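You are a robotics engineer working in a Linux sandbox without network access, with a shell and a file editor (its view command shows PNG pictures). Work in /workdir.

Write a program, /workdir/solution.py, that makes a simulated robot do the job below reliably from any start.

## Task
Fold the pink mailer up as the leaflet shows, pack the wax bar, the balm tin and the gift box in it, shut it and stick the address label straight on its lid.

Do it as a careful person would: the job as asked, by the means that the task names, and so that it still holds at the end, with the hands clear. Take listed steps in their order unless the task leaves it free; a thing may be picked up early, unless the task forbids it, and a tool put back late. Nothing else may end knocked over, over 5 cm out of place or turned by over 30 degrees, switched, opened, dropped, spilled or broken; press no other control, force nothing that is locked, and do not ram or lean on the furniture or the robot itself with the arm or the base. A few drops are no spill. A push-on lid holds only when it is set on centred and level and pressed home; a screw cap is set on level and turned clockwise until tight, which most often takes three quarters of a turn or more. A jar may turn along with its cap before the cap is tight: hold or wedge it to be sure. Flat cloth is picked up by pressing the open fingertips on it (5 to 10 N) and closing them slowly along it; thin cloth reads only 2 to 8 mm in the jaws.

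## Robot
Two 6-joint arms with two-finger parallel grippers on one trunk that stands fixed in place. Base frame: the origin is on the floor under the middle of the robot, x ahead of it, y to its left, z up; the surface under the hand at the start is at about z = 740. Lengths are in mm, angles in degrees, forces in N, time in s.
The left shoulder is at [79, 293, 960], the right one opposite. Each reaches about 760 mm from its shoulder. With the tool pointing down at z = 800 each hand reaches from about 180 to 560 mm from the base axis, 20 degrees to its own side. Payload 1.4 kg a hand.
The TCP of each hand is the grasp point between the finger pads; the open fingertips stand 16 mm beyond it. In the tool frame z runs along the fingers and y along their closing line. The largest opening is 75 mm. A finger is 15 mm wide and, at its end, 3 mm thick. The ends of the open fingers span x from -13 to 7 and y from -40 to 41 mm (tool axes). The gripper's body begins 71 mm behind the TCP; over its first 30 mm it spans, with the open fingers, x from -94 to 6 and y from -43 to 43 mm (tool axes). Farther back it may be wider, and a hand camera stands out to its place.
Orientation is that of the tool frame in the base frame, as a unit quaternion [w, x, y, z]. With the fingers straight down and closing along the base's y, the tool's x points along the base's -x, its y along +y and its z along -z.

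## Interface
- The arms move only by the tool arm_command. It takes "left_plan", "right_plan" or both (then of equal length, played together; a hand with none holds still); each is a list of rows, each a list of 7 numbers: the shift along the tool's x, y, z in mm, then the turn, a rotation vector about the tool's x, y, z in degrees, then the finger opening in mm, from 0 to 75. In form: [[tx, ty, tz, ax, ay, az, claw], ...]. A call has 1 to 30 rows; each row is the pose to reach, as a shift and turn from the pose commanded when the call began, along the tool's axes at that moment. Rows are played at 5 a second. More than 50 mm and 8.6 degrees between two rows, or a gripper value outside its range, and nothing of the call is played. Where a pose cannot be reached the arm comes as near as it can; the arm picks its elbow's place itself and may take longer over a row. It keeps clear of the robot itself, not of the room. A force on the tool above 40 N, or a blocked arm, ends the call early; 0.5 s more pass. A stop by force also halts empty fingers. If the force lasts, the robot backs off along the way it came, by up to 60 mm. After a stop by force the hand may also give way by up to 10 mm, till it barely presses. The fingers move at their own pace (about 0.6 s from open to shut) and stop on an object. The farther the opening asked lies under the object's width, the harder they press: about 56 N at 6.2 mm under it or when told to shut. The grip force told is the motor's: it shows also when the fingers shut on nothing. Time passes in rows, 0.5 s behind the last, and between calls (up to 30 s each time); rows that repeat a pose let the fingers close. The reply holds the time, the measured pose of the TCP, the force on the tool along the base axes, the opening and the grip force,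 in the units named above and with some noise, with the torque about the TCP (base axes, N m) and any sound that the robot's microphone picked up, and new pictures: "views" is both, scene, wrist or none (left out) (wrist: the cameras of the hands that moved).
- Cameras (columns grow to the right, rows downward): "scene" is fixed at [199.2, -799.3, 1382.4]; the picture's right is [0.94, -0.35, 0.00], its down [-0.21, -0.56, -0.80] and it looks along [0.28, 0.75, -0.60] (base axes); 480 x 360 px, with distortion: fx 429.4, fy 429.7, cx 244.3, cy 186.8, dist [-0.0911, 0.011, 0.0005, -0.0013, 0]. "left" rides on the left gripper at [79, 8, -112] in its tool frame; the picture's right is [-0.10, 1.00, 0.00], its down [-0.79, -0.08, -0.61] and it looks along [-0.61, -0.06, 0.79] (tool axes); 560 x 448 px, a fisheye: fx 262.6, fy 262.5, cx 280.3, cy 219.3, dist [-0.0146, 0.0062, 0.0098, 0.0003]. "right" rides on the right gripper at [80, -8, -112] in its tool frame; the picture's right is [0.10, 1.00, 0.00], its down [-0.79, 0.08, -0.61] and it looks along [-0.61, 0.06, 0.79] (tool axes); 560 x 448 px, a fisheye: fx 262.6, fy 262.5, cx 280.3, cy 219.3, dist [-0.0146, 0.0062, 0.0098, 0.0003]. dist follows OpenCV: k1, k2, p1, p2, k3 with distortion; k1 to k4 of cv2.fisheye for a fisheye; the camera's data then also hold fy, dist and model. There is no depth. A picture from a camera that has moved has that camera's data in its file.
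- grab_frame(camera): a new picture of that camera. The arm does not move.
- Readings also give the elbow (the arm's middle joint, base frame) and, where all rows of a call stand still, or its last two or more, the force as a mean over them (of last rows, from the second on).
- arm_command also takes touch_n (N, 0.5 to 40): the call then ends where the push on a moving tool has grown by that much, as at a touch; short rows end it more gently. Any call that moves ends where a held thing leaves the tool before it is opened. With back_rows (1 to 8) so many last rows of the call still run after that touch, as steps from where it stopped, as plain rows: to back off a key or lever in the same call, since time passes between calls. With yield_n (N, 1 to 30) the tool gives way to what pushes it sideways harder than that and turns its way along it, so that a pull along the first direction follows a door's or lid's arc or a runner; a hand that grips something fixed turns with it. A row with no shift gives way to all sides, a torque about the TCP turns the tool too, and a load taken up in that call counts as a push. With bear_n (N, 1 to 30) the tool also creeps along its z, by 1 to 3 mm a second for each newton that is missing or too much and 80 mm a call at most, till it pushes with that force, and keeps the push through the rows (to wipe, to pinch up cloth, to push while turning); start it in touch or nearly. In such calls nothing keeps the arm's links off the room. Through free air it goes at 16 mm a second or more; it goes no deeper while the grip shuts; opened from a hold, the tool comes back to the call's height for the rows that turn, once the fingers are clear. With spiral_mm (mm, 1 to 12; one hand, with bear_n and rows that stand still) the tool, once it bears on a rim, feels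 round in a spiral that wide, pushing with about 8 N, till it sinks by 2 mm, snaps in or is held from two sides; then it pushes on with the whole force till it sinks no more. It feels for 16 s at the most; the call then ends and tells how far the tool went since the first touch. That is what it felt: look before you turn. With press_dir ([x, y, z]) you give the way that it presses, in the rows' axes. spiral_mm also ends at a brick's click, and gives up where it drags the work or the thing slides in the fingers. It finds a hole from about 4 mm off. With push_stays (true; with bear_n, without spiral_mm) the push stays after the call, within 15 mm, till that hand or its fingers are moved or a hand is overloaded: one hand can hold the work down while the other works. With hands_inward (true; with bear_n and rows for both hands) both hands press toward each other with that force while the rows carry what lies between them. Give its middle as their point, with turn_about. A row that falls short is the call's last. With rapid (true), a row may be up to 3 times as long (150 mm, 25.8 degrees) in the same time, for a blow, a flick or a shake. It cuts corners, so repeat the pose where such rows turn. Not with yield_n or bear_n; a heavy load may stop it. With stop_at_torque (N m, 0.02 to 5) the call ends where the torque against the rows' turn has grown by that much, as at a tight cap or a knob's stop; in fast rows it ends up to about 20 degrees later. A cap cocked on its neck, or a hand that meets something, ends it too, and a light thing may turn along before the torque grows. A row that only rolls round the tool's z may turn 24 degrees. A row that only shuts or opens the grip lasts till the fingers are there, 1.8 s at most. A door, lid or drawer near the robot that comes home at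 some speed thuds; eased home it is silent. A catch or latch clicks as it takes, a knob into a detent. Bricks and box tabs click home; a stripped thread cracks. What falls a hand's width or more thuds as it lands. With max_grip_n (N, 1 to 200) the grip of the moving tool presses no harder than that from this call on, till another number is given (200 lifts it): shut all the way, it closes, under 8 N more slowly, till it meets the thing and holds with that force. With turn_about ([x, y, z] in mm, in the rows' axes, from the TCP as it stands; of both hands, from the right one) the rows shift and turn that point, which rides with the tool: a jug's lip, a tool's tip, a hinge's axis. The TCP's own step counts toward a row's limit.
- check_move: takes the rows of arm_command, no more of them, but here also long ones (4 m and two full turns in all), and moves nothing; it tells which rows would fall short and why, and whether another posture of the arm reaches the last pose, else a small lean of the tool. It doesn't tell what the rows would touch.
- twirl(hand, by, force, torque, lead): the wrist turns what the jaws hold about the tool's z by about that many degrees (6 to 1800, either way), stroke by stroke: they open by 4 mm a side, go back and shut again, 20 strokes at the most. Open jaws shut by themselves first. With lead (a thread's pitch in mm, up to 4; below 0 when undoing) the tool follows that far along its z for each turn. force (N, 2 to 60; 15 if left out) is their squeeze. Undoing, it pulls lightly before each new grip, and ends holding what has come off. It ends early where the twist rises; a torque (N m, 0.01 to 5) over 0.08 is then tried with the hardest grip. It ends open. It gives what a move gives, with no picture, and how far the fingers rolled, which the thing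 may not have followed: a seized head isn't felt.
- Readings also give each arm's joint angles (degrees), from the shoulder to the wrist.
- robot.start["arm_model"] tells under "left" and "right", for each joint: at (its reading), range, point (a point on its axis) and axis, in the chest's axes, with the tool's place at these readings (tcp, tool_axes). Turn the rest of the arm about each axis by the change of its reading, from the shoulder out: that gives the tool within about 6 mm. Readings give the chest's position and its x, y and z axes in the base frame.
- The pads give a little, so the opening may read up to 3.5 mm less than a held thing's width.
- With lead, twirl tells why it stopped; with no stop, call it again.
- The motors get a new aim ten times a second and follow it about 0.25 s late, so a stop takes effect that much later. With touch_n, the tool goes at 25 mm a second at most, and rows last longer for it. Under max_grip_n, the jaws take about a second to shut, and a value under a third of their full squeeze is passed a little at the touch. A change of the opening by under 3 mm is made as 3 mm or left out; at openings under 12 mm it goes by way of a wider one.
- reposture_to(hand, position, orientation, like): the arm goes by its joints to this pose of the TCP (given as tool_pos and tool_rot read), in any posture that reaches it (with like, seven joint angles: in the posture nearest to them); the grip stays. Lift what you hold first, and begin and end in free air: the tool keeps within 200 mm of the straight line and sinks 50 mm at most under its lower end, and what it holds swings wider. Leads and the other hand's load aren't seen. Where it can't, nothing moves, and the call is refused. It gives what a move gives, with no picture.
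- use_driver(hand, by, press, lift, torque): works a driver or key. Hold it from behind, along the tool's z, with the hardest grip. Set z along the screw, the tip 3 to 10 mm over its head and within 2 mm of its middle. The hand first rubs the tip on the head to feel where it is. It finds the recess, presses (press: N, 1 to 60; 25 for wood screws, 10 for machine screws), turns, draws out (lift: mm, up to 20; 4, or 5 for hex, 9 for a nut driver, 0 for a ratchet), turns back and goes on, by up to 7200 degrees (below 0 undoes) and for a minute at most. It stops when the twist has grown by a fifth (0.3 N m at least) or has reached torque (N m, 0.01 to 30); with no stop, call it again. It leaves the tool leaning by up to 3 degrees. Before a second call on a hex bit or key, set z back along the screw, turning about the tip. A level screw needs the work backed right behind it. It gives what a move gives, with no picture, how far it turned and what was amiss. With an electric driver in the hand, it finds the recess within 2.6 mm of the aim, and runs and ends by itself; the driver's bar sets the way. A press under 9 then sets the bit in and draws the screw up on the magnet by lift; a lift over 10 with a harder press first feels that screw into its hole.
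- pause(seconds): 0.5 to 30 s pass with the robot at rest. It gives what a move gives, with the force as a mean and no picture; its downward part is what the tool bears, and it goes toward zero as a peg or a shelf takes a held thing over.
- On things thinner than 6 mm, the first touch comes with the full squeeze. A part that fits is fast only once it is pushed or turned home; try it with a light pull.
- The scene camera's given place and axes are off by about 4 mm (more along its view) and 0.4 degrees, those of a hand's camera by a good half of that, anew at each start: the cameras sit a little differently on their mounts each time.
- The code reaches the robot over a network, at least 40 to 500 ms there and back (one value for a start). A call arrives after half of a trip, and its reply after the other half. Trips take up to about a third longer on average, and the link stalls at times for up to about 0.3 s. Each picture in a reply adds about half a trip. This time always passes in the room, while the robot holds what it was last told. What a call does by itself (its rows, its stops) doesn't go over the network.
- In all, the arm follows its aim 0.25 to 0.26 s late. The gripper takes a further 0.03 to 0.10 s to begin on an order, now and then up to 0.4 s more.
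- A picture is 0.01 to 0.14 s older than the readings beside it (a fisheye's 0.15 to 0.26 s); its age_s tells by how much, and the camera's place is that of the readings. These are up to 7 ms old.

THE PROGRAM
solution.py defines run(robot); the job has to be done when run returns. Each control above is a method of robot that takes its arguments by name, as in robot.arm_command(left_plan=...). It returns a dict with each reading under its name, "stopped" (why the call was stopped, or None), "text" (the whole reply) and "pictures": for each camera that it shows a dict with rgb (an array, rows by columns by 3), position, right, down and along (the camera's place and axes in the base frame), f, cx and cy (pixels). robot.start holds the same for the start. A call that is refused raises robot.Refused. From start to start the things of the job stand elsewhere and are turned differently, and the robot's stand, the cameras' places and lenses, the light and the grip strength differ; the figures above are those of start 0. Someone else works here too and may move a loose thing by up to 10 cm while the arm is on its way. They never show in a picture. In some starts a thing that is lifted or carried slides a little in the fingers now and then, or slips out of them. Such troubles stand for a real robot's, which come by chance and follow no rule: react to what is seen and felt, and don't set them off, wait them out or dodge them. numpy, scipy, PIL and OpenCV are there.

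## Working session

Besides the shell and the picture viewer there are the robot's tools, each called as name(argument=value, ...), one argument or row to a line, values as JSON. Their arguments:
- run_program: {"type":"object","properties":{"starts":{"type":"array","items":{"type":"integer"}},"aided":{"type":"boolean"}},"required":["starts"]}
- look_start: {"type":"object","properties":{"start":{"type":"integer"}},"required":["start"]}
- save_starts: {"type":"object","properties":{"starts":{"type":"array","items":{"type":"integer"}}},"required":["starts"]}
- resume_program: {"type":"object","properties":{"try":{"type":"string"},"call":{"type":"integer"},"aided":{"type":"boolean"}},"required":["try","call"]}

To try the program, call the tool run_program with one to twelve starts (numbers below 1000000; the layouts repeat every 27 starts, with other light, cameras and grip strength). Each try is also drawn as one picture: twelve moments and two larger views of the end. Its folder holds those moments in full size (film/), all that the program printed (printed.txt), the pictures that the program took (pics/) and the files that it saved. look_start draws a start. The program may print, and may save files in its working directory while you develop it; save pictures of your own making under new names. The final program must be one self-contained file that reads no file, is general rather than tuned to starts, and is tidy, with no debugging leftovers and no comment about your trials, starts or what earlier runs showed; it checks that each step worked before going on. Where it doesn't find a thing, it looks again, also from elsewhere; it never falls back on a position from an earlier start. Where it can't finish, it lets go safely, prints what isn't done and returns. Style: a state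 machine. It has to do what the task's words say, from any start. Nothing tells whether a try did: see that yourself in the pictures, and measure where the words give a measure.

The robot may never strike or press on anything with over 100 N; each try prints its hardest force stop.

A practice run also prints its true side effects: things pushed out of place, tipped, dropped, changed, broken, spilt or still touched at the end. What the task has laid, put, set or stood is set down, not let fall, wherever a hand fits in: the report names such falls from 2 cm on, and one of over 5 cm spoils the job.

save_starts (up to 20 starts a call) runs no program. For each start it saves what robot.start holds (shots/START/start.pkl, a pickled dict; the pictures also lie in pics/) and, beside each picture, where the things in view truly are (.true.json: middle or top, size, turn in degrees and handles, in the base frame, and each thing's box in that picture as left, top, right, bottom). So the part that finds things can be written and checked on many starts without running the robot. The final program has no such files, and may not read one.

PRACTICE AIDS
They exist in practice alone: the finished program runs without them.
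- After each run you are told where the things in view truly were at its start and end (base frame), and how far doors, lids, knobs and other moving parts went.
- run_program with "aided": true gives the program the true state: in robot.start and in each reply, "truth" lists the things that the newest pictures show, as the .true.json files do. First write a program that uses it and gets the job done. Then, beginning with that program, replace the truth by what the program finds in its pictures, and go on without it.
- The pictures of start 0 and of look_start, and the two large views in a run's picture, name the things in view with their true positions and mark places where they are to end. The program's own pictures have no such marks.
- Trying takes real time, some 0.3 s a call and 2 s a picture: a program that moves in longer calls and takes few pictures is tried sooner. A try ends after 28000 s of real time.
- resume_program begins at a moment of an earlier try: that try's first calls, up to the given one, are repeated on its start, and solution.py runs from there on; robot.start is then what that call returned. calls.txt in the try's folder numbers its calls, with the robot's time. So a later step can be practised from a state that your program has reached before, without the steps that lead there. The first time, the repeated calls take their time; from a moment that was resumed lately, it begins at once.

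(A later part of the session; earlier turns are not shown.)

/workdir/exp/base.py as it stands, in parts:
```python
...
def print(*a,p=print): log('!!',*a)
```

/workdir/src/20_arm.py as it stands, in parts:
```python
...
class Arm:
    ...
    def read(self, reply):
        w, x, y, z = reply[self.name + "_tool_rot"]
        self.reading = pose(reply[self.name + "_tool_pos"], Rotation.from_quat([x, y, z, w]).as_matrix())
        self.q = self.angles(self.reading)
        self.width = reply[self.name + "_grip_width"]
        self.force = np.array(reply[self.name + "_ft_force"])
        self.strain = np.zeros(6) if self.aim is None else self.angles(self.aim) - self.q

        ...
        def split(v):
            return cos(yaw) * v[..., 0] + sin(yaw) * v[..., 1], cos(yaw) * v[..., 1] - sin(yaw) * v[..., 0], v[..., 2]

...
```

```bash
cd /workdir && ls runs/*/log.txt | wc -l; ls runs/*/log.txt | tail -40 | tr '\n' ' '; echo; d=$(ls -d runs/15[0-8]_*/log.txt | head -1); echo $d; grep -n "mark\|front" $d | cut -c1-230 | head -60; cat dev/devlib.py | head -120
```

```text
308
runs/151_start3031/log.txt runs/151_start3033/log.txt runs/151_start3034/log.txt runs/151_start3036/log.txt runs/151_start3041/log.txt runs/151_start3043/log.txt runs/151_start3044/log.txt runs/151_start3045/log.txt runs/152_start3034/log.txt runs/153_start3034/log.txt runs/154_start1020/log.txt runs/155_start3051/log.txt runs/155_start3052/log.txt runs/155_start3056/log.txt runs/155_start3060/log.txt runs/155_start3061/log.txt runs/155_start3063/log.txt runs/155_start3064/log.txt runs/155_start3066/log.txt runs/155_start3069/log.txt runs/155_start3072/log.txt runs/155_start3073/log.txt runs/155_start3076/log.txt runs/156_start2046/log.txt runs/156_start3060/log.txt runs/156_start3061/log.txt runs/156_start4023/log.txt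 runs/156_start4024/log.txt runs/156_start4025/log.txt runs/156_start4026/log.txt runs/156_start4027/log.txt runs/156_start4029/log.txt runs/156_start4030/log.txt runs/156_start4031/log.txt runs/156_start4034/log.txt runs/157_start4023/log.txt runs/158_start4023/log.txt runs/160_start3064/log.txt runs/161_start3064/log.txt runs/162_start3064/log.txt 
runs/150_start1020/log.txt
1:[179] seen (418,-118,9) [-0.1  0.3 -0.2] sh0.99 front=74/74 LFE=-12/-12 RFE=85/84 RBE=75/75
5:{'front': 74, 'left front ear': -12, 'right front ear': 84, 'right back ear': 76}
6:    fold_front_ear (30, 40) [(10, 'knuckles', 'o knuckles', 8)]
# ---- development only
import pickle, base64, zlib, time, traceback, json
np.set_printoptions(precision=1,suppress=True,linewidth=220)
_LOG=open('log.txt','w')
def log(*a,print=print):
    print(*[round(float(x),2) if isinstance(x,(float,np.floating)) else x for x in a],file=_LOG,flush=True)
NAMES={'front wall':'front','back wall':'back','lid':'lid','tuck flap':'tuck'}
for _s in('left','right'):
    for _a,_b in(('front ear',)*2,('back ear',)*2,('lid wing','wing'),('outer wall','outer'),('wall top','top'),('inner wall','inner')): NAMES[f'{_s} {_a}']=f'{_s} {_b}'
class Rec:
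    def __init__(s,robot,n=0):
        s.r=robot; s.start=robot.start; s.Refused=robot.Refused; s.n=n; s.truth={}; s.ang={}; s.job=None; s.fresh=[]; s.take(robot.start); s.pics=[]
    def take(s,r):
        s.fresh=[]
        for t in r.get('truth',[]):
            s.truth[t['name']]=t; k=NAMES.get(t['name'][12:])
            if k: s.ang[k]=t['now']; s.fresh.append(k)
        for w in('front','back'):
            for k in [k for k in s.fresh if k.endswith(w+' ear')][:1]:
                if w not in s.fresh:
                    a=np.array(s.truth['pink mailer '+k]['axis'])*(1 if k[0]=='l' else -1); s.ang[w]=float(atan2(abs(a[2]),np.sign(a[0])*np.hypot(a[0],a[1]))); s.fresh.append(w); s.truth.pop(f'pink mailer {w} wall',0)
    def __getattr__(s,n):
        def f(**kw):
            try: r=getattr(s.r,n)(**kw)
            finally: s.n+=1
            s.take(r)
            for l in r['text'].split('\n'):
                if l and not l.startswith(('clock','left_','right_','chest','taken','stops so')) and 'joints allow' not in l: log('  !',s.n,l)
            for c,p in r['pictures'].items():
                j=s.job
                s.pics.append(dict(n=s.n,cam=c,pic=p,truth=dict(s.truth),ang=dict(s.ang),fresh=s.fresh,state=j and dumps(state_of(j))))
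            return r
        return f
def state_of(j):
    d={k:v for k,v in j.__dict__.items() if k not in('robot','left','right','arms','reply','interrupted','step')}
    d['_arms']=[dict(a.__dict__) for a in j.arms]; return d
def mark(j,name):
    import os
    while os.path.exists(f'state_{name}.pkl'): name+='+'
    open(f'state_{name}.pkl','wb').write(dumps((j.robot.n,state_of(j),j.robot.truth,j.robot.ang))); log('== mark',name,j.robot.n,'t',j.reply.get('clock'))
def short(k): return ''.join(w[0].upper() for w in k.split()) if ' ' in k else k
def show(j,tag='',pic=None):
    r=j.robot
    for c in (pic or '').split(): r.grab_frame(camera=c)
    m=r.truth.get('pink mailer',{}); B=inverse(j.box)
    log(f'[{r.n}]',tag,m.get('centre'),m.get('yaw',-90)+90,m.get('tilt'),' '.join(f'{short(k)}={r.ang[k]:.0f}' for k in PANELS if k in r.fresh and abs(r.ang[k])>.5),
        '|',*[x for a in j.arms if moved(a) for x in (a.name[0],apply(B@a.tool,TIP),apply(B@a.tool,TIP)-apply(B@a.goal,TIP),'F',B[:3,:3]@a.force,f'w{a.width}')])
def run(robot):
    t0=time.time()
    if RESUME:
        n,st,truth,ang=loads(zlib.decompress(base64.b64decode(RESUME))); rec=Rec(robot,n); rec.truth={**truth,**rec.truth}; rec.ang={**ang,**rec.ang}
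        j=Job.__new__(Job); j.arms=[Arm.__new__(Arm),Arm.__new__(Arm)]; j.left,j.right=j.arms
        for a,d in zip(j.arms,st.pop('_arms')): a.__dict__.update(d)
        j.__dict__.update(st); j.robot=rec; j.reply=robot.start
    else:
        rec=Rec(robot); j=Job(rec)
    rec.job=j
    try: experiment(j)
    except Exception: log("".join([l for l in traceback.format_exc().splitlines(True) if "~~" not in l and "^^" not in l][-5:])); print("CRASH")
    mark(j,'end'); log('real',time.time()-t0,'cpu',time.process_time(),'pics',len(rec.pics))
    pickle.dump(rec.pics,open('pics.pkl','wb'))
_LAST={}; DRY=0
def moved(a):
    p=np.r_[apply(a.tool,TIP),a.aim[:3,3],a.width]; m=np.abs(p-_LAST.get(a.name,0)).max()>1.5
    if m: _LAST[a.name]=p
    return m
class Aided:
    """truth in place of the tracker"""
    verbose=1; clicks=0
    def roomiest(j,arm,way,*ch,**kw):
        try: b=super().roomiest(arm,way,*ch,**kw)
        except Trouble:
            for c in list(itertools.product(*ch))[:2]: log('   ',c,why(j,arm,way(*c)))
            raise
        w=why(j,arm,way(*b)); nm=way.__qualname__.split('.')[1]
        if (w and w[0][0]<6) or (nm!='reach' and b!=tuple(c[0] for c in ch)): log('   ',nm,b,w)
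        return b
    def observe(j,*arms,tag=''):
        r=j.robot; seen={}
        for a in arms:
            j.look(a); seen.update({k:t for n,t in r.truth.items() for k in [NAMES.get(n[12:])] if k in r.fresh})
        if not arms: seen={k:t for n,t in r.truth.items() for k in [NAMES.get(n[12:])] if k in r.fresh}
        j.angles.update({k:t['now'] for k,t in seen.items()})
        j.angles.update({k:r.ang[k] for k in('front','back')})
        for k,t in seen.items():
            par=PANELS[k][0]
            if par not in seen and par[-5:]=='outer' and len(seen)>2:
                B=true_box({n:u for n,u in seen.items() if not(n.startswith(par[:-5]) and n[-3:] in('top','ner'))},j.angles); q=apply(inverse(B),t['pivot'])
                j.angles[par]=r.ang[par]=atan2(q[2]-1.5,abs(q[1])-93.3); log('  (derived',par,j.angles[par])
        if not hasattr(j,'gauge'): j.gauge=j.box0@inverse(true_box({NAMES[n[12:]]:t for n,t in j.true0.items() if n[12:] in NAMES},{}))
        if len(seen)>2: j.box=j.gauge@true_box(seen,j.angles)
        log(f'[{r.n}] seen',tag,j.box[:2,3],heading(j.box),' '.join(f'{short(k)}={j.angles[k]:.0f}' for k in PANELS if (k in seen or k in('front','back')) and abs(j.angles[k])>.5))
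    def true_at(j,name):
        t=j.robot.truth[name]; return j.gauge@on_table(*t['centre'][:2],t['yaw'],t['foot_top_z'][0])
    def show_wares(j):
        for w in WARES: a=inverse(j.box)@j.true_at(w.name); log('    ',w.name,a[:3,3],heading(a),j.robot.truth[w.name]['tilt'])
    def note(j,tag=''):
        tag=I(tag) if isinstance(tag,tuple) and not isinstance(tag[0],str) else tag
        r=j.robot; B=inverse(j.box); last=_LAST.setdefault('ang',{}); ch=[k for k in PANELS if k in r.fresh and abs(r.ang[k]-last.get(k,0))>(.35 if k in('front','back') else 2)]; last.update({k:r.ang[k] for k in ch})
        m=r.truth.get('pink mailer',{}); m=(m.get('centre'),m.get('yaw',-90)+90,m.get('tilt'))
        log(f'[{r.n}]',tag,*(m if m!=_LAST.get('m') else ()),' '.join(f'{short(k)}={r.ang[k]:.{int(k in ("front","back"))}f}' for k in ch),'|',
            *[x for a in j.arms if moved(a) for x in (a.name[0],I(apply(B@a.tool,TIP)),I(apply(B@a.tool,TIP)-apply(B@a.goal,TIP)),'F'+I(B[:3,:3]@a.force),f'w{a.width:.0f}')]); _LAST['m']=m
        for w in WARES:
            t=r.truth.get(w.name)
            if t and m[0] is not None:
                p=apply(inverse(on_table(*m[0][:2],m[1])),t['centre'])
                if np.abs(p[:2]).max()<80 and p[2]<30 and np.abs(p-_LAST.get(w.name,999)).max()>2.5: _LAST[w.name]=p; log('      ware',w.name[:4],I(p),t['tilt'])
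def I(v): return '('+','.join(str(int(round(x))) for x in v)+')'
def true_box(seen,angles):
    P=panel_poses(pose(),angles); a=[];b=[]
    for k,t in seen.items():
        _,p,ax,o=PANELS[k]; p=p.copy()
        if 'ear' in k: p[0]=89*np.sign(o[0,0])
        if 'wing' in k: p[0]=175
        a.append(apply(P[k],p)[:2]); b.append(t['pivot'][:2])
    a,b=np.array(a)@[1,1j],np.array(b)@[1,1j]; w=np.sum((b-b.mean())*np.conj(a-a.mean())); w/=abs(w); c=b.mean()-w*a.mean()
    return on_table(c.real,c.imag,np.angle(w,deg=True))
def why(j,arm,stops):
    an=dict(j.angles); op=arm.opening; o=j.other(arm); out=[]
    for i,s in enumerate(stops):
```

```bash
cd /workdir && sed -n 1,400p runs/163_start6025/calls.txt | awk '{printf "%s | ", $0} END{print ""}' | cut -c1-6000; cat exp/base.py
```

```text
1 1.1 s reposture_to | 2 2.7 s reposture_to | 3 3.0 s grab_frame | 4 3.4 s grab_frame | 5 3.8 s grab_frame | 6 8.5 s arm_command | 7 8.8 s grab_frame | 8 12.5 s arm_command | 9 12.7 s grab_frame | 10 16.5 s arm_command | 11 16.7 s grab_frame | 12 20.8 s arm_command | 13 21.1 s grab_frame | 14 23.6 s arm_command | 15 23.9 s grab_frame | 16 27.8 s arm_command | 17 28.0 s grab_frame | 18 31.4 s arm_command | 19 31.6 s grab_frame | 20 35.5 s arm_command | 21 35.8 s grab_frame | 22 38.3 s arm_command | 23 43.1 s arm_command | 24 43.3 s grab_frame | 25 47.1 s arm_command | 26 47.3 s grab_frame | 27 51.4 s arm_command | 28 51.7 s grab_frame | 29 55.8 s arm_command | 30 56.1 s grab_frame | 31 58.4 s arm_command | 32 58.7 s grab_frame | 33 62.6 s arm_command | 34 62.8 s grab_frame | 35 66.8 s arm_command | 36 67.0 s grab_frame | 37 71.0 s arm_command | 38 71.2 s grab_frame | 39 73.5 s arm_command | 40 78.1 s arm_command | 41 78.4 s grab_frame | 42 79.1 s grab_frame | 43 80.7 s grab_frame | 44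 81.2 s grab_frame | 45 81.8 s grab_frame | 46 82.3 s grab_frame | 47 86.8 s arm_command | 48 87.0 s grab_frame | 49 92.0 s arm_command | 50 92.2 s grab_frame | 51 96.4 s arm_command | 52 100.8 s arm_command | 53 101.1 s grab_frame | 54 101.5 s grab_frame | 55 106.9 s arm_command | 56 109.0 s arm_command | 57 111.0 s arm_command | 58 111.3 s grab_frame | 59 111.7 s grab_frame | 60 116.6 s arm_command | 61 118.5 s arm_command | 62 119.9 s arm_command | 63 121.2 s arm_command | 64 124.2 s arm_command | 65 131.0 s arm_command | 66 133.6 s arm_command | 67 135.8 s arm_command | 68 137.1 s arm_command | 69 139.5 s arm_command | 70 141.7 s arm_command | 71 145.9 s arm_command | 72 146.1 s grab_frame | 73 146.5 s grab_frame | 74 151.3 s arm_command | 75 153.6 s arm_command | 76 158.0 s arm_command | 77 160.3 s arm_command | 78 160.6 s grab_frame | 79 161.0 s grab_frame | 80 166.3 s arm_command | 81 170.0 s arm_command | 82 174.2 s arm_command | 83 175.2 s arm_command | 84 176.2 s arm_command | 85 177.1 s arm_command | 86 178.1 s arm_command | 87 180.5 s arm_command | 88 183.0 s arm_command | 89 187.2 s arm_command | 90 190.7 s arm_command | 91 191.0 s grab_frame | 92 191.4 s grab_frame | 93 196.7 s arm_command | 94 198.9 s arm_command | 95 200.8 s arm_command | 96 201.1 s grab_frame | 97 201.5 s grab_frame | 98 206.3 s arm_command | 99 208.2 s arm_command | 100 209.6 s arm_command | 101 211.0 s arm_command | 102 214.2 s arm_command | 103 220.9 s arm_command | 104 223.5 s arm_command | 105 225.7 s arm_command | 106 227.0 s arm_command | 107 229.4 s arm_command | 108 231.8 s arm_command | 109 236.4 s arm_command | 110 236.6 s grab_frame | 111 237.0 s grab_frame | 112 241.6 s arm_command | 113 243.9 s arm_command | 114 248.5 s arm_command | 115 250.8 s arm_command | 116 251.1 s grab_frame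 | 117 251.5 s grab_frame | 118 257.2 s arm_command | 119 259.4 s arm_command | 120 261.5 s arm_command | 121 261.7 s grab_frame | 122 262.1 s grab_frame | 123 266.7 s arm_command | 124 268.6 s arm_command | 125 270.0 s arm_command | 126 271.4 s arm_command | 127 274.6 s arm_command | 128 281.3 s arm_command | 129 283.9 s arm_command | 130 288.1 s arm_command | 131 290.6 s arm_command | 132 292.4 s arm_command | 133 294.2 s arm_command | 134 295.9 s arm_command | 135 297.3 s arm_command | 136 298.5 s arm_command | 137 303.2 s pause | 138 306.2 s arm_command | 139 308.2 s arm_command | 140 311.1 s arm_command | 141 311.3 s grab_frame | 142 311.8 s grab_frame | 143 316.5 s arm_command | 144 318.6 s arm_command | 145 323.2 s arm_command | 146 323.4 s grab_frame | 147 323.9 s grab_frame | 148 328.3 s arm_command | 149 330.2 s arm_command | 150 332.4 s arm_command | 151 335.8 s arm_command | 152 336.9 s arm_command | 153 338.3 s arm_command | 154 340.5 s arm_command | 155 343.8 s arm_command | 156 344.1 s grab_frame | 157 344.5 s grab_frame | 158 349.6 s arm_command | 159 352.0 s arm_command | 160 354.0 s arm_command | 161 354.2 s grab_frame | 162 354.6 s grab_frame | 163 360.9 s arm_command | 164 366.9 s arm_command | 165 372.6 s pause | 166 375.2 s arm_command | 167 377.3 s arm_command | 168 382.1 s arm_command | 169 382.3 s grab_frame | 170 382.8 s grab_frame | 171 387.5 s arm_command | 172 387.8 s grab_frame | 173 388.2 s grab_frame | 174 394.9 s arm_command | 175 396.6 s arm_command | 176 398.0 s arm_command | 177 399.4 s arm_command | 178 402.4 s arm_command | 179 409.1 s arm_command | 180 411.7 s arm_command | 181 417.1 s arm_command | 182 419.3 s arm_command | 183 421.2 s arm_command | 184 425.4 s arm_command | 185 425.6 s grab_frame | 186 426.1 s grab_frame | 187 431.1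 s arm_command | 188 433.2 s arm_command | 189 437.4 s arm_command | 190 437.6 s grab_frame | 191 438.1 s grab_frame | 192 444.5 s arm_command | 193 446.8 s arm_command | 194 449.0 s arm_command | 195 451.4 s arm_command | 196 452.5 s arm_command | 197 453.9 s arm_command | 198 456.1 s arm_command | 199 459.6 s arm_command | 200 459.9 s grab_frame | 201 460.3 s grab_frame | 202 464.7 s arm_command | 203 467.1 s arm_command | 204 468.4 s arm_command | 205 468.7 s grab_frame | 206 469.1 s grab_frame | 207 475.5 s arm_command | 208 481.3 s arm_command | 209 487.1 s pause | 210 489.9 s arm_command | 211 491.8 s arm_command | 212 496.2 s arm_command | 213 496.4 s grab_frame | 214 496.9 s grab_frame | 215 501.7 s arm_command | 216 502.0 s grab_frame | 217 502.4 s grab_frame | 218 509.6 s arm_command | 219 511.6 s arm_command | 220 512.9 s arm_command | 221 514.3 s arm_command | 222 517.5 s arm_command | 223 524.3 s arm_command | 224 526.8 s arm_command | 225 532.8 s arm_command | 226 535.4 s arm_command | 227 537.4 s arm_command | 228 541.5 s arm_command | 229 541.8 s grab_frame | 230 542.2 s grab_frame | 231 548.2 s arm_command | 232 550.6 s arm_command | 233 555.4 s arm_command | 234 557.7 s arm_command | 235 559.7 s arm_command | 236 562.5 s arm_command | 237 563.7 s arm_command | 238 565.0 s arm_command | 239 567.4 s arm_command | 240 571.4 s arm_command | 241 571.6 s g
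class Job(Aided,Machine):
    TRIES=5
    def reached(j,state):
        j.state=state and state.__name__; mark(j,str(j.state)+(str(len(j.packed)) if j.state=='packing' else ''))
    def tracked(j,fit):
        r=j.robot; seen={}; fresh=set(); an=dict(fit.angles); e=''
        for p in r.pics[-len(fit.sights):]:
            seen.update({k:t for n,t in p['truth'].items() for k in [NAMES.get(n[12:])] if k in p['fresh']}); fresh|=set(p['fresh'])
        an.update({k:r.ang[k] for k in fresh})
        if len(seen)>2:
            B=true_box(seen,an)
            if not hasattr(j,'gauge'): j.gauge=j.box@inverse(B)
            e=difference(j.gauge@B,fit.box)[[0,1,5]]
        last=_LAST.setdefault('fit',{})
        ks=[k for k in PANELS if k in an and (abs(fit.angles.get(k,0)-an[k])>4 and k not in j.locked or abs(fit.angles.get(k,0)-last.get(k,0))>4)]; last.update({k:fit.angles.get(k,0) for k in ks})
        log(f'[{r.n}] seen',I([*fit.box[:2,3],heading(fit.box)]),e,f'sh{fit.share():.2f}',' '.join(f'{short(k)}={fit.angles.get(k,0):.0f}'+(f'/{an[k]:.0f}' if k in fresh else '') for k in ks))
    def located(j,w,at,m,share):
        t=j.robot.truth.get(w.name if w else 'address label'); e=''
        if t and hasattr(j,'gauge'): e=np.r_[apply(at,(0,0,w.size[2]/2 if w else 0))-apply(j.gauge,t['centre']),wrap(heading(at)-heading(j.gauge)-t['yaw'],90)*(not(w and w.round))],t['tilt']
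        log('    at',w.name[:4] if w else 'label',I(apply(inverse(j.box),at[:3,3])),m,share,*e)
def print(*a,p=print): log('!!',*a)
```

View /workdir/runs/163_start6041/film.png

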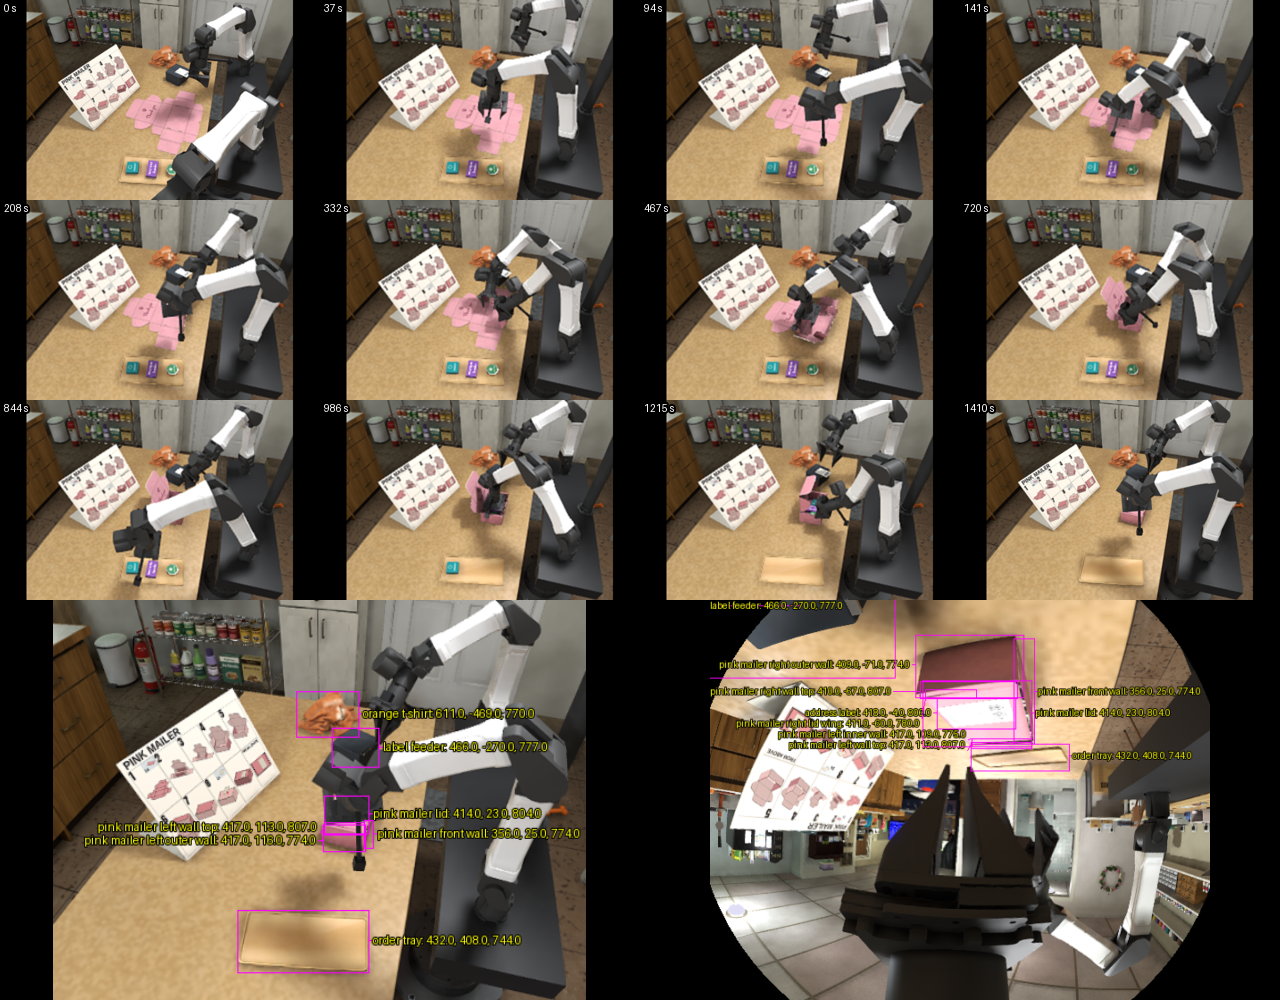

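```bash
cd /workdir && cat > dev/fr.py <<'E'
import glob,re
rows=[]
for f in sorted(glob.glob('/workdir/runs/1[3-5]*/log.txt')):
    L=open(f).read().split('\n'); T='\n'.join(L)
    if 'mark folding_the_right_ears' not in T or 'mark raising_the_front' not in T: continue
    i=[k for k,l in enumerate(L) if 'mark folding_the_right_ears' in l][0]
    pk=[l for l in L[:i] if ' peak ' in l]
    p=re.search(r'front=([\d.]+)',pk[-1]) if pk else None
    j=max(k for k,l in enumerate(L[:i]) if ' peak ' in l) if pk else 0
    seen=[re.search(r'front=(\S+)',l).group(1) for l in L[j:i] if 'seen' in l and 'front=' in l]
    s=[k for k,l in enumerate(L) if 'mark standing_the_walls' in l]
    e=[k for k,l in enumerate(L) if 'mark leaning' in l]
    mid=[re.search(r'front=(\S+)',l).group(1) for l in L[i:s[0]] if 'seen' in l and 'front=' in l] if s else []
    st=[(l.split()[1][:8],re.search(r'front=(\S+)',l).group(1)) for l in L[s[0]:e[0]] if 'front=' in l] if s and e else []
    rows.append((float(p.group(1)) if p else 0,f[14:-8],len(pk),seen,mid,' '.join(a[:4]+':'+b for a,b in st),pk[-1].split('|')[1][-50:] if pk else ''))
for r in sorted(rows): print(*r)
E
python3 dev/fr.py | cut -c1-200
```

```text
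0 148_start1018 2 ['87/82', '92/82'] ['91/82', '74/74', '66/66'] ('he:88.9 seen:83/83 shut:82.5  r (-16,-48,39) (-10,1,10) F(-9,-5,18) w21
137.8 138_start303 1 ['76/78'] ['69/69'] grip:69.6 ('he:88.3 seen:82/82 shut:82.0  r (-7,-47,34) (-1,2,8) F(-5,0,14) w21
141.5 133_start274 1 ['81/79'] ['71/71', '67/67'] ('he:88.9 seen:84/84 shut:83.7  r (-6,-49,36) (0,1,6) F(-6,0,12) w21
142.2 156_start4027 1 ['76/76'] ['72/71'] ('he:88.9 seen:85/84 shut:84.3  r (0,-49,35) (6,0,7) F(-6,2,10) w21
142.6 138_start320 1 ['83/79'] ['72/72'] ('he:87.7 seen:82/82 shut:82.0  r (-3,-44,35) (2,5,7) F(-7,-1,11) w20
142.8 148_start1022 1 ['82/80'] ['72/72', '67/68'] ('he:88.3 seen:88/85 shut:84.3 seen:84/84  r (-2,-44,35) (3,5,7) F(-7,-1,12) w21
143.0 148_start1019 1 ['86/84'] ['73/73', '68/69'] ('he:88.9 seen:86/85 shut:84.9  r (-10,-48,34) (-5,2,6) F(-6,0,12) w20
143.5 148_start1015 1 ['83/81'] ['74/74', '68/69'] ('he:89.4 seen:88/86 shut:85.4 seen:83/86  r (-3,-48,35) (2,2,7) F(-6,-1,11) w20
143.5 151_start3043 1 ['86/84'] ['74/74', '69/69'] ('he:88.9 seen:85/85 shut:85.4  r (-4,-47,36) (2,2,7) F(-5,1,11) w22
143.6 155_start3072 1 ['81/80'] ['72/72'] ('he:89.4 seen:86/86 shut:85.4  r (-4,-50,36) (1,-1,7) F(-7,0,11) w20
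143.9 151_start3044 1 ['86/85'] ['74/73', '69/70'] grip:70.1 ('he:88.3 seen:89/86 shut:85.4 seen:83/86  r (-9,-49,34) (-4,0,5) F(-5,-2,12) w19
144.1 138_start286 1 ['86/84'] ['73/73', '68/69'] ('he:89.4 seen:85/86 shut:86.0  r (-6,-49,35) (-1,1,7) F(-5,-1,11) w19
144.2 151_start3028 1 ['85/85'] ['73/73'] ('he:88.9 seen:89/86 shut:86.0  r (-9,-52,33) (-3,-3,5) F(-7,0,13) w22
144.4 130_start222 1 ['85/84'] ['73/73'] grip:71.4 ('he:88.9 seen:89/86 shut:86.0 seen:84/86  r (-6,-37,34) (-1,5,8) F(-5,0,12) w21
144.5 133_start270 1 ['85/84'] ['73/74'] ('he:89.4 seen:84/86 shut:86.0  r (-5,-47,36) (1,3,8) F(-6,0,11) w21
144.6 138_start317 1 ['87/86'] ['74/74', '69/69', '62/62', '67/65', '71/70'] ('he:88.9 seen:86/87 shut:86.6  r (-10,-48,34) (-5,2,5) F(-5,0,12) w20
144.7 140_start343 1 ['83/81'] ['74/73', '69/69'] ('he:88.9 seen:85/86 shut:86.0  r (0,-47,35) (5,2,7) F(-6,-1,10) w22
144.7 148_start1014 1 ['84/82'] ['74/73', '69/69'] ('he:89.4 seen:85/87 shut:86.6  r (-3,-45,36) (2,4,7) F(-7,-1,11) w22
144.8 140_start341 1 ['86/85'] ['74/74', '69/70'] grip:70.1 ('he:88.9 seen:87/87 shut:86.6  r (-4,-47,36) (1,3,7) F(-8,-2,12) w21
144.9 138_start300 1 ['85/83'] ['74/74', '69/69'] ('he:87.7 seen:86/86 shut:86.0  r (-6,-47,35) (0,3,7) F(-6,-1,12) w20
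144.9 140_start348 1 ['83/82'] ['74/74', '87/87', '73/73'] ('he:88.9 seen:86/87 shut:86.6  r (-5,-47,35) (0,2,7) F(-6,-1,11) w20
144.9 142_start1002 1 ['85/83'] ['74/74', '69/69'] ('he:90.0 seen:84/86 shut:86.0  r (-3,-47,36) (3,3,7) F(-7,-2,12) w21
144.9 155_start3051 1 ['85/84'] ['73/73'] ('he:88.9 seen:86/86 shut:86.0  r (-4,-46,36) (1,4,8) F(-7,-1,11) w20
145.0 133_start272 1 ['85/84'] ['74/74', '69/69'] ('he:88.9 seen:88/87 shut:86.6 seen:83/86  r (-5,-43,36) (0,7,8) F(-6,0,12) w19
145.0 140_start324 1 ['85/85'] ['74/74', '70/70'] ('he:88.9 seen:85/87 shut:86.6  r (-5,-47,36) (0,2,7) F(-6,-1,12) w21
145.0 151_start3025 1 ['83/82'] ['74/74', '70/70'] ('he:88.3 seen:91/87 shut:86.6  r (-1,-46,37) (4,3,8) F(-6,-1,12) w21
145.0 155_start3052 1 ['85/84'] ['74/74', '70/70'] ('he:88.3 seen:89/86 shut:86.6 seen:84/86  r (-4,-47,36) (2,2,7) F(-6,-1,10) w20
145.1 140_start349 1 ['87/86'] ['76/76', '69/69'] ('he:88.3 seen:86/87 shut:86.0  r (-5,-46,35) (0,3,7) F(-5,-1,12) w21
145.1 155_start3069 1 ['84/83'] ['73/73', '69/70'] ('he:89.4 seen:89/87 shut:86.6 seen:85/87  r (-5,-48,35) (1,2,6) F(-8,0,12) w21
145.2 133_start281 1 ['87/86'] ['73/73', '69/69'] ('he:89.4 seen:85/86 shut:86.0  r (-11,-55,32) (-5,-6,3) F(-8,-3,13) w22
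145.2 140_start346 1 ['84/83'] ['74/74', '69/69'] grip:72.5 ('he:91.1 seen:89/87 shut:86.6 seen:84/87  r (-1,-46,37) (4,3,8) F(-6,-1,11) w21
145.4 155_start3073 1 ['84/83'] ['75/75', '70/70'] ('he:88.9 seen:87/87 shut:86.6  r (-3,-46,36) (2,4,8) F(-6,0,11) w20
145.4 155_start3076 1 ['88/86'] ['75/75', '70/70'] ('he:88.9 seen:89/87 shut:86.6 seen:85/86  r (-8,-48,35) (-3,1,7) F(-6,-1,12) w22
145.4 156_start4023 1 ['85/84'] []   r (-3,-47,36) (3,3,7) F(-6,-1,10) w20
145.5 138_start312 1 ['85/84'] ['74/74', '69/70'] ('he:88.3 seen:90/87 shut:86.6  r (-4,-48,36) (2,1,6) F(-7,-2,11) w21
145.5 140_start325 1 ['85/84'] ['73/73'] grip:71.4 ('he:88.3 seen:90/87 shut:86.6 seen:85/87  r (-7,-48,34) (-2,1,5) F(-7,-1,12) w19
145.6 151_start3029 1 ['86/85'] ['75/75', '79/80', '71/71'] ('he:88.3 seen:89/87 shut:86.6  r (-4,-47,36) (1,2,7) F(-6,-1,11) w20
145.6 156_start4024 1 ['86/85'] ['73/73'] ('he:88.3 seen:90/88 shut:87.7  r (-7,-47,35) (-1,2,6) F(-7,-2,12) w20
145.7 155_start3060 1 ['84/84'] ['75/75', '70/70'] ('he:88.3 seen:88/87 shut:86.6 seen:84/86  r (-2,-46,36) (3,3,7) F(-6,-1,11) w20
145.7 155_start3066 1 ['86/84'] ['74/74', '70/70'] ('he:88.9 seen:88/87 shut:86.6 seen:84/87  r (-4,-48,36) (1,2,7) F(-7,-2,11) w20
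145.8 130_start24 1 ['87/86'] ['76/76', '71/71'] grip:70.8 ('he:87.7 seen:88/88 shut:87.1  r (-6,-40,35) (-1,2,6) F(-6,-1,13) w21
145.8 133_start295 1 ['85/84'] ['73/74', '69/70'] grip:71.4 ('he:88.3 seen:87/87 shut:86.6  r (-2,-45,36) (3,4,8) F(-5,-2,13) w21
145.8 138_start315 1 ['83/82'] ['73/73', '69/70'] grip:70.1 ('he:87.7 seen:90/87 shut:86.6 seen:85/87  r (-1,-48,37) (5,2,8) F(-7,-1,12) w20
145.8 155_start3056 1 ['86/85'] ['74/74', '69/70'] ('he:89.4 seen:87/87 shut:87.1  r (-5,-47,36) (1,2,7) F(-7,-2,10) w21
145.9 133_start271 1 ['86/86'] ['73/73'] ('he:88.9 seen:90/87 shut:87.1  r (-7,-48,35) (-2,1,6) F(-7,-1,11) w20
145.9 148_start1013 1 ['83/82'] ['74/74'] ('he:88.9 seen:88/87 shut:87.1  r (-1,-46,35) (4,3,7) F(-7,-1,12) w20
145.9 156_start2046 1 ['87/86'] ['74/73', '69/70'] ('he:90.0 seen:88/87 shut:87.1  r (-8,-52,35) (-3,-2,5) F(-7,-1,13) w21
146.0 140_start326 1 ['88/86'] ['74/74', '69/70'] ('he:88.9 seen:88/87 shut:86.6  r (-8,-47,34) (-3,2,5) F(-8,-1,12) w21
146.0 156_start4034 1 ['87/86'] ['73/73'] grip:72.5 ('he:90.6 seen:87/87 shut:87.1  r (-2,-47,38) (3,2,8) F(-6,-1,11) w22
146.1 130_start213 1 ['86/85'] ['75/74', '69/70'] grip:70.1 ('he:87.7 seen:89/87 shut:86.6 seen:84/87  r (-8,-40,34) (-2,2,6) F(-6,-1,12) w19
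146.1 140_start331 1 ['87/86'] ['74/74', '69/70'] ('he:88.3 seen:88/87 shut:87.1  r (-4,-47,37) (2,3,8) F(-7,-1,10) w20
146.1 148_start1002 1 ['86/85'] ['75/75', '70/71'] ('he:89.4 seen:89/87 shut:86.6  r (-6,-47,34) (-1,2,6) F(-7,-2,12) w20
146.1 151_start3041 1 ['87/86'] ['74/74', '69/70'] ('he:89.4 seen:86/87 shut:86.6  r (-5,-48,35) (0,1,7) F(-7,-1,11) w20
146.1 155_start3063 1 ['83/82'] ['73/73'] ('he:88.3 seen:88/88 shut:87.1  r (-5,-47,36) (0,3,7) F(-7,-1,11) w19
146.1 155_start3064 1 ['88/87'] ['80/79', '70/71'] ('he:88.9 seen:90/87 shut:87.1 seen:83/87  r (-10,-47,33) (-5,2,5) F(-6,-2,12) w20
146.2 130_start30 1 ['86/84'] ['74/73'] ('he:89.4 seen:89/87 shut:87.1  r (-7,-39,35) (-1,3,7) F(-7,-1,12) w20
146.2 156_start4026 1 ['85/84'] ['74/74', '70/70'] ('he:88.9 seen:88/87 shut:87.1  r (-6,-46,34) (0,3,6) F(-7,-1,12) w20
146.3 130_start231 1 ['87/87'] ['74/74', '70/70'] ('he:89.4 seen:88/88 shut:87.1 seen:84/87  r (-8,-41,34) (-3,2,6) F(-8,-3,12) w21
146.3 148_start1017 1 ['85/84'] ['73/73'] ('he:88.9 seen:88/87 shut:87.1  r (0,-47,37) (5,3,9) F(-8,-1,11) w20
146.3 148_start1020 1 ['87/87'] ['74/74'] grip:73.2 ('he:89.4 seen:86/87 shut:87.1  r (-10,-53,33) (-5,-4,4) F(-8,-1,13) w21
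146.4 156_start3060 1 ['84/84'] ['76/76', '71/71'] ('he:88.9 seen:86/87 shut:87.1  r (-2,-46,36) (3,3,7) F(-5,-1,12) w19
146.4 156_start4029 2 ['87/87'] ['74/74'] grip:74.0 ('he:87.7 seen:89/87 shut:87.1  r (-12,-53,33) (-7,-4,4) F(-7,0,12) w22
146.5 133_start277 1 ['86/85'] ['74/74', '69/70'] ('he:89.4 seen:90/87 shut:87.1  r (-5,-49,36) (0,1,7) F(-7,-2,12) w19
146.5 133_start284 1 ['84/83'] ['74/74'] grip:73.7 ('he:89.4 seen:86/87 shut:87.1  r (-3,-46,35) (2,3,6) F(-7,-2,12) w20
146.5 138_start310 1 ['87/87'] ['74/74', '69/70'] ('he:88.3 seen:88/87 shut:86.6  r (-7,-47,34) (-1,2,6) F(-7,-2,12) w20
146.7 140_start329 1 ['87/86'] ['75/75'] grip:72.5 ('he:88.3 seen:89/88 shut:87.1  r (-3,-48,37) (2,1,8) F(-8,0,12) w21
146.7 148_start1012 1 ['88/86'] ['74/74', '70/71'] ('he:88.3 seen:88/87 shut:87.1  r (-9,-49,33) (-4,1,4) F(-8,-3,13) w20
146.8 130_start103 1 ['88/87'] ['74/74', '69/70'] grip:71.9 ('he:90.0 seen:88/87 shut:87.1  r (-11,-41,33) (-6,2,5) F(-8,-1,13) w21
146.8 130_start201 1 ['86/86'] ['74/75', '70/70'] ('he:88.9 seen:89/88 shut:87.7  r (-4,-40,36) (1,2,7) F(-7,-1,12) w20
146.8 133_start275 1 ['85/85'] ['75/75', '70/70'] grip:70.1 ('he:88.9 seen:88/87 shut:87.1  r (-2,-47,36) (3,2,8) F(-6,-2,12) w20
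146.8 138_start306 1 ['86/87'] ['76/76', '69/70'] ('he:88.3 seen:89/87 shut:86.6  r (-7,-49,34) (-1,1,5) F(-6,-3,12) w22
146.8 148_start1021 1 ['87/87'] ['74/74', '70/70'] grip:73.2 ('he:89.4 seen:86/87 shut:87.1  r (-9,-48,33) (-4,1,5) F(-7,0,12) w21
146.8 151_start3031 1 ['84/84'] ['74/74', '70/70'] ('he:88.3 seen:90/87 shut:87.1  r (-2,-48,36) (4,1,7) F(-7,-1,12) w20
146.8 156_start4025 1 ['88/87'] ['79/79', '73/74'] ('he:88.9 seen:85/86 shut:85.4 ,-4,16) w60 r (-9,-48,34) (-4,1,4) F(-7,-2,13) w20
146.9 130_start206 1 ['87/86'] ['75/74', '70/70'] ('he:89.4 seen:90/88 shut:87.7 seen:85/88  r (-6,-42,36) (0,1,7) F(-7,-2,12) w19
146.9 138_start309 1 ['86/85'] ['73/73'] ('he:88.3 seen:89/87 shut:86.6  r (-4,-48,36) (1,2,7) F(-7,0,11) w20
146.9 148_start1016 1 ['88/87'] ['74/74', '70/70'] ('he:88.9 seen:89/87 shut:87.1 seen:84/87  r (-3,-48,36) (2,1,7) F(-7,-1,12) w21
146.9 151_start3033 1 ['86/86'] ['90/88', '75/75'] ('he:88.9 seen:89/88 shut:87.7  r (-5,-49,35) (0,1,5) F(-7,-3,13) w21
147.0 156_start4030 1 ['86/86'] ['74/74'] ('he:88.9 seen:89/87 shut:87.1  r (-4,-47,36) (1,2,7) F(-7,-1,10) w20
147.1 151_start3045 1 ['84/83'] ['73/73'] ('he:88.3 seen:90/87 shut:87.1 seen:84/87  r (0,-47,36) (5,2,8) F(-7,0,11) w20
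147.2 140_start345 1 ['86/86'] ['74/74'] ('he:90.0 seen:89/88 shut:87.7  r (-5,-47,37) (0,2,7) F(-7,0,12) w20
147.2 151_start3026 1 ['87/86'] ['75/75'] ('he:88.9 seen:87/88 shut:87.1  r (-5,-47,34) (0,3,6) F(-7,-2,12) w21
147.3 130_start21 1 ['86/86'] []   r (-5,-40,36) (0,2,7) F(-7,1,12) w21
147.3 138_start323 1 ['87/86'] ['75/74', '70/70'] ('he:88.9 seen:88/87 shut:87.1  r (-7,-48,33) (-2,1,5) F(-7,-2,13) w20
147.3 142_start1005 2 ['87/88'] ['73/74', '66/66', '70/70'] grip:67.2 ('he:86.9 seen:82/83 shut:83.1  r (-8,-55,34) (-3,-5,5) F(-5,0,12) w21
147.3 151_start3036 1 ['87/87'] ['76/76', '71/71'] grip:71.4 ('he:88.3 seen:89/88 shut:87.7  r (-2,-48,37) (3,2,7) F(-7,-1,10) w21
147.3 156_start4031 1 ['87/87'] ['80/80', '71/72'] ('he:89.4 seen:89/88 shut:87.7  r (-8,-48,34) (-2,1,6) F(-7,-3,12) w20
147.4 155_start3061 1 ['85/85'] ['78/78', '72/72'] ('he:89.4 seen:89/88 shut:88.3 seen:85/88  r (-3,-48,37) (3,1,7) F(-7,-2,12) w20
147.5 138_start307 1 ['86/85'] ['75/75', '87/87', '73/73'] ('he:88.9 seen:89/89 shut:88.3  r (-1,-47,37) (4,2,7) F(-8,-1,13) w20
147.5 151_start3034 1 ['85/85'] []   r (-2,-48,37) (3,2,8) F(-8,-1,13) w21
147.6 156_start3061 1 ['87/86'] ['79/79', '72/72'] ('he:88.9 seen:89/89  r (-2,-48,37) (3,1,7) F(-8,-2,11) w21
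```

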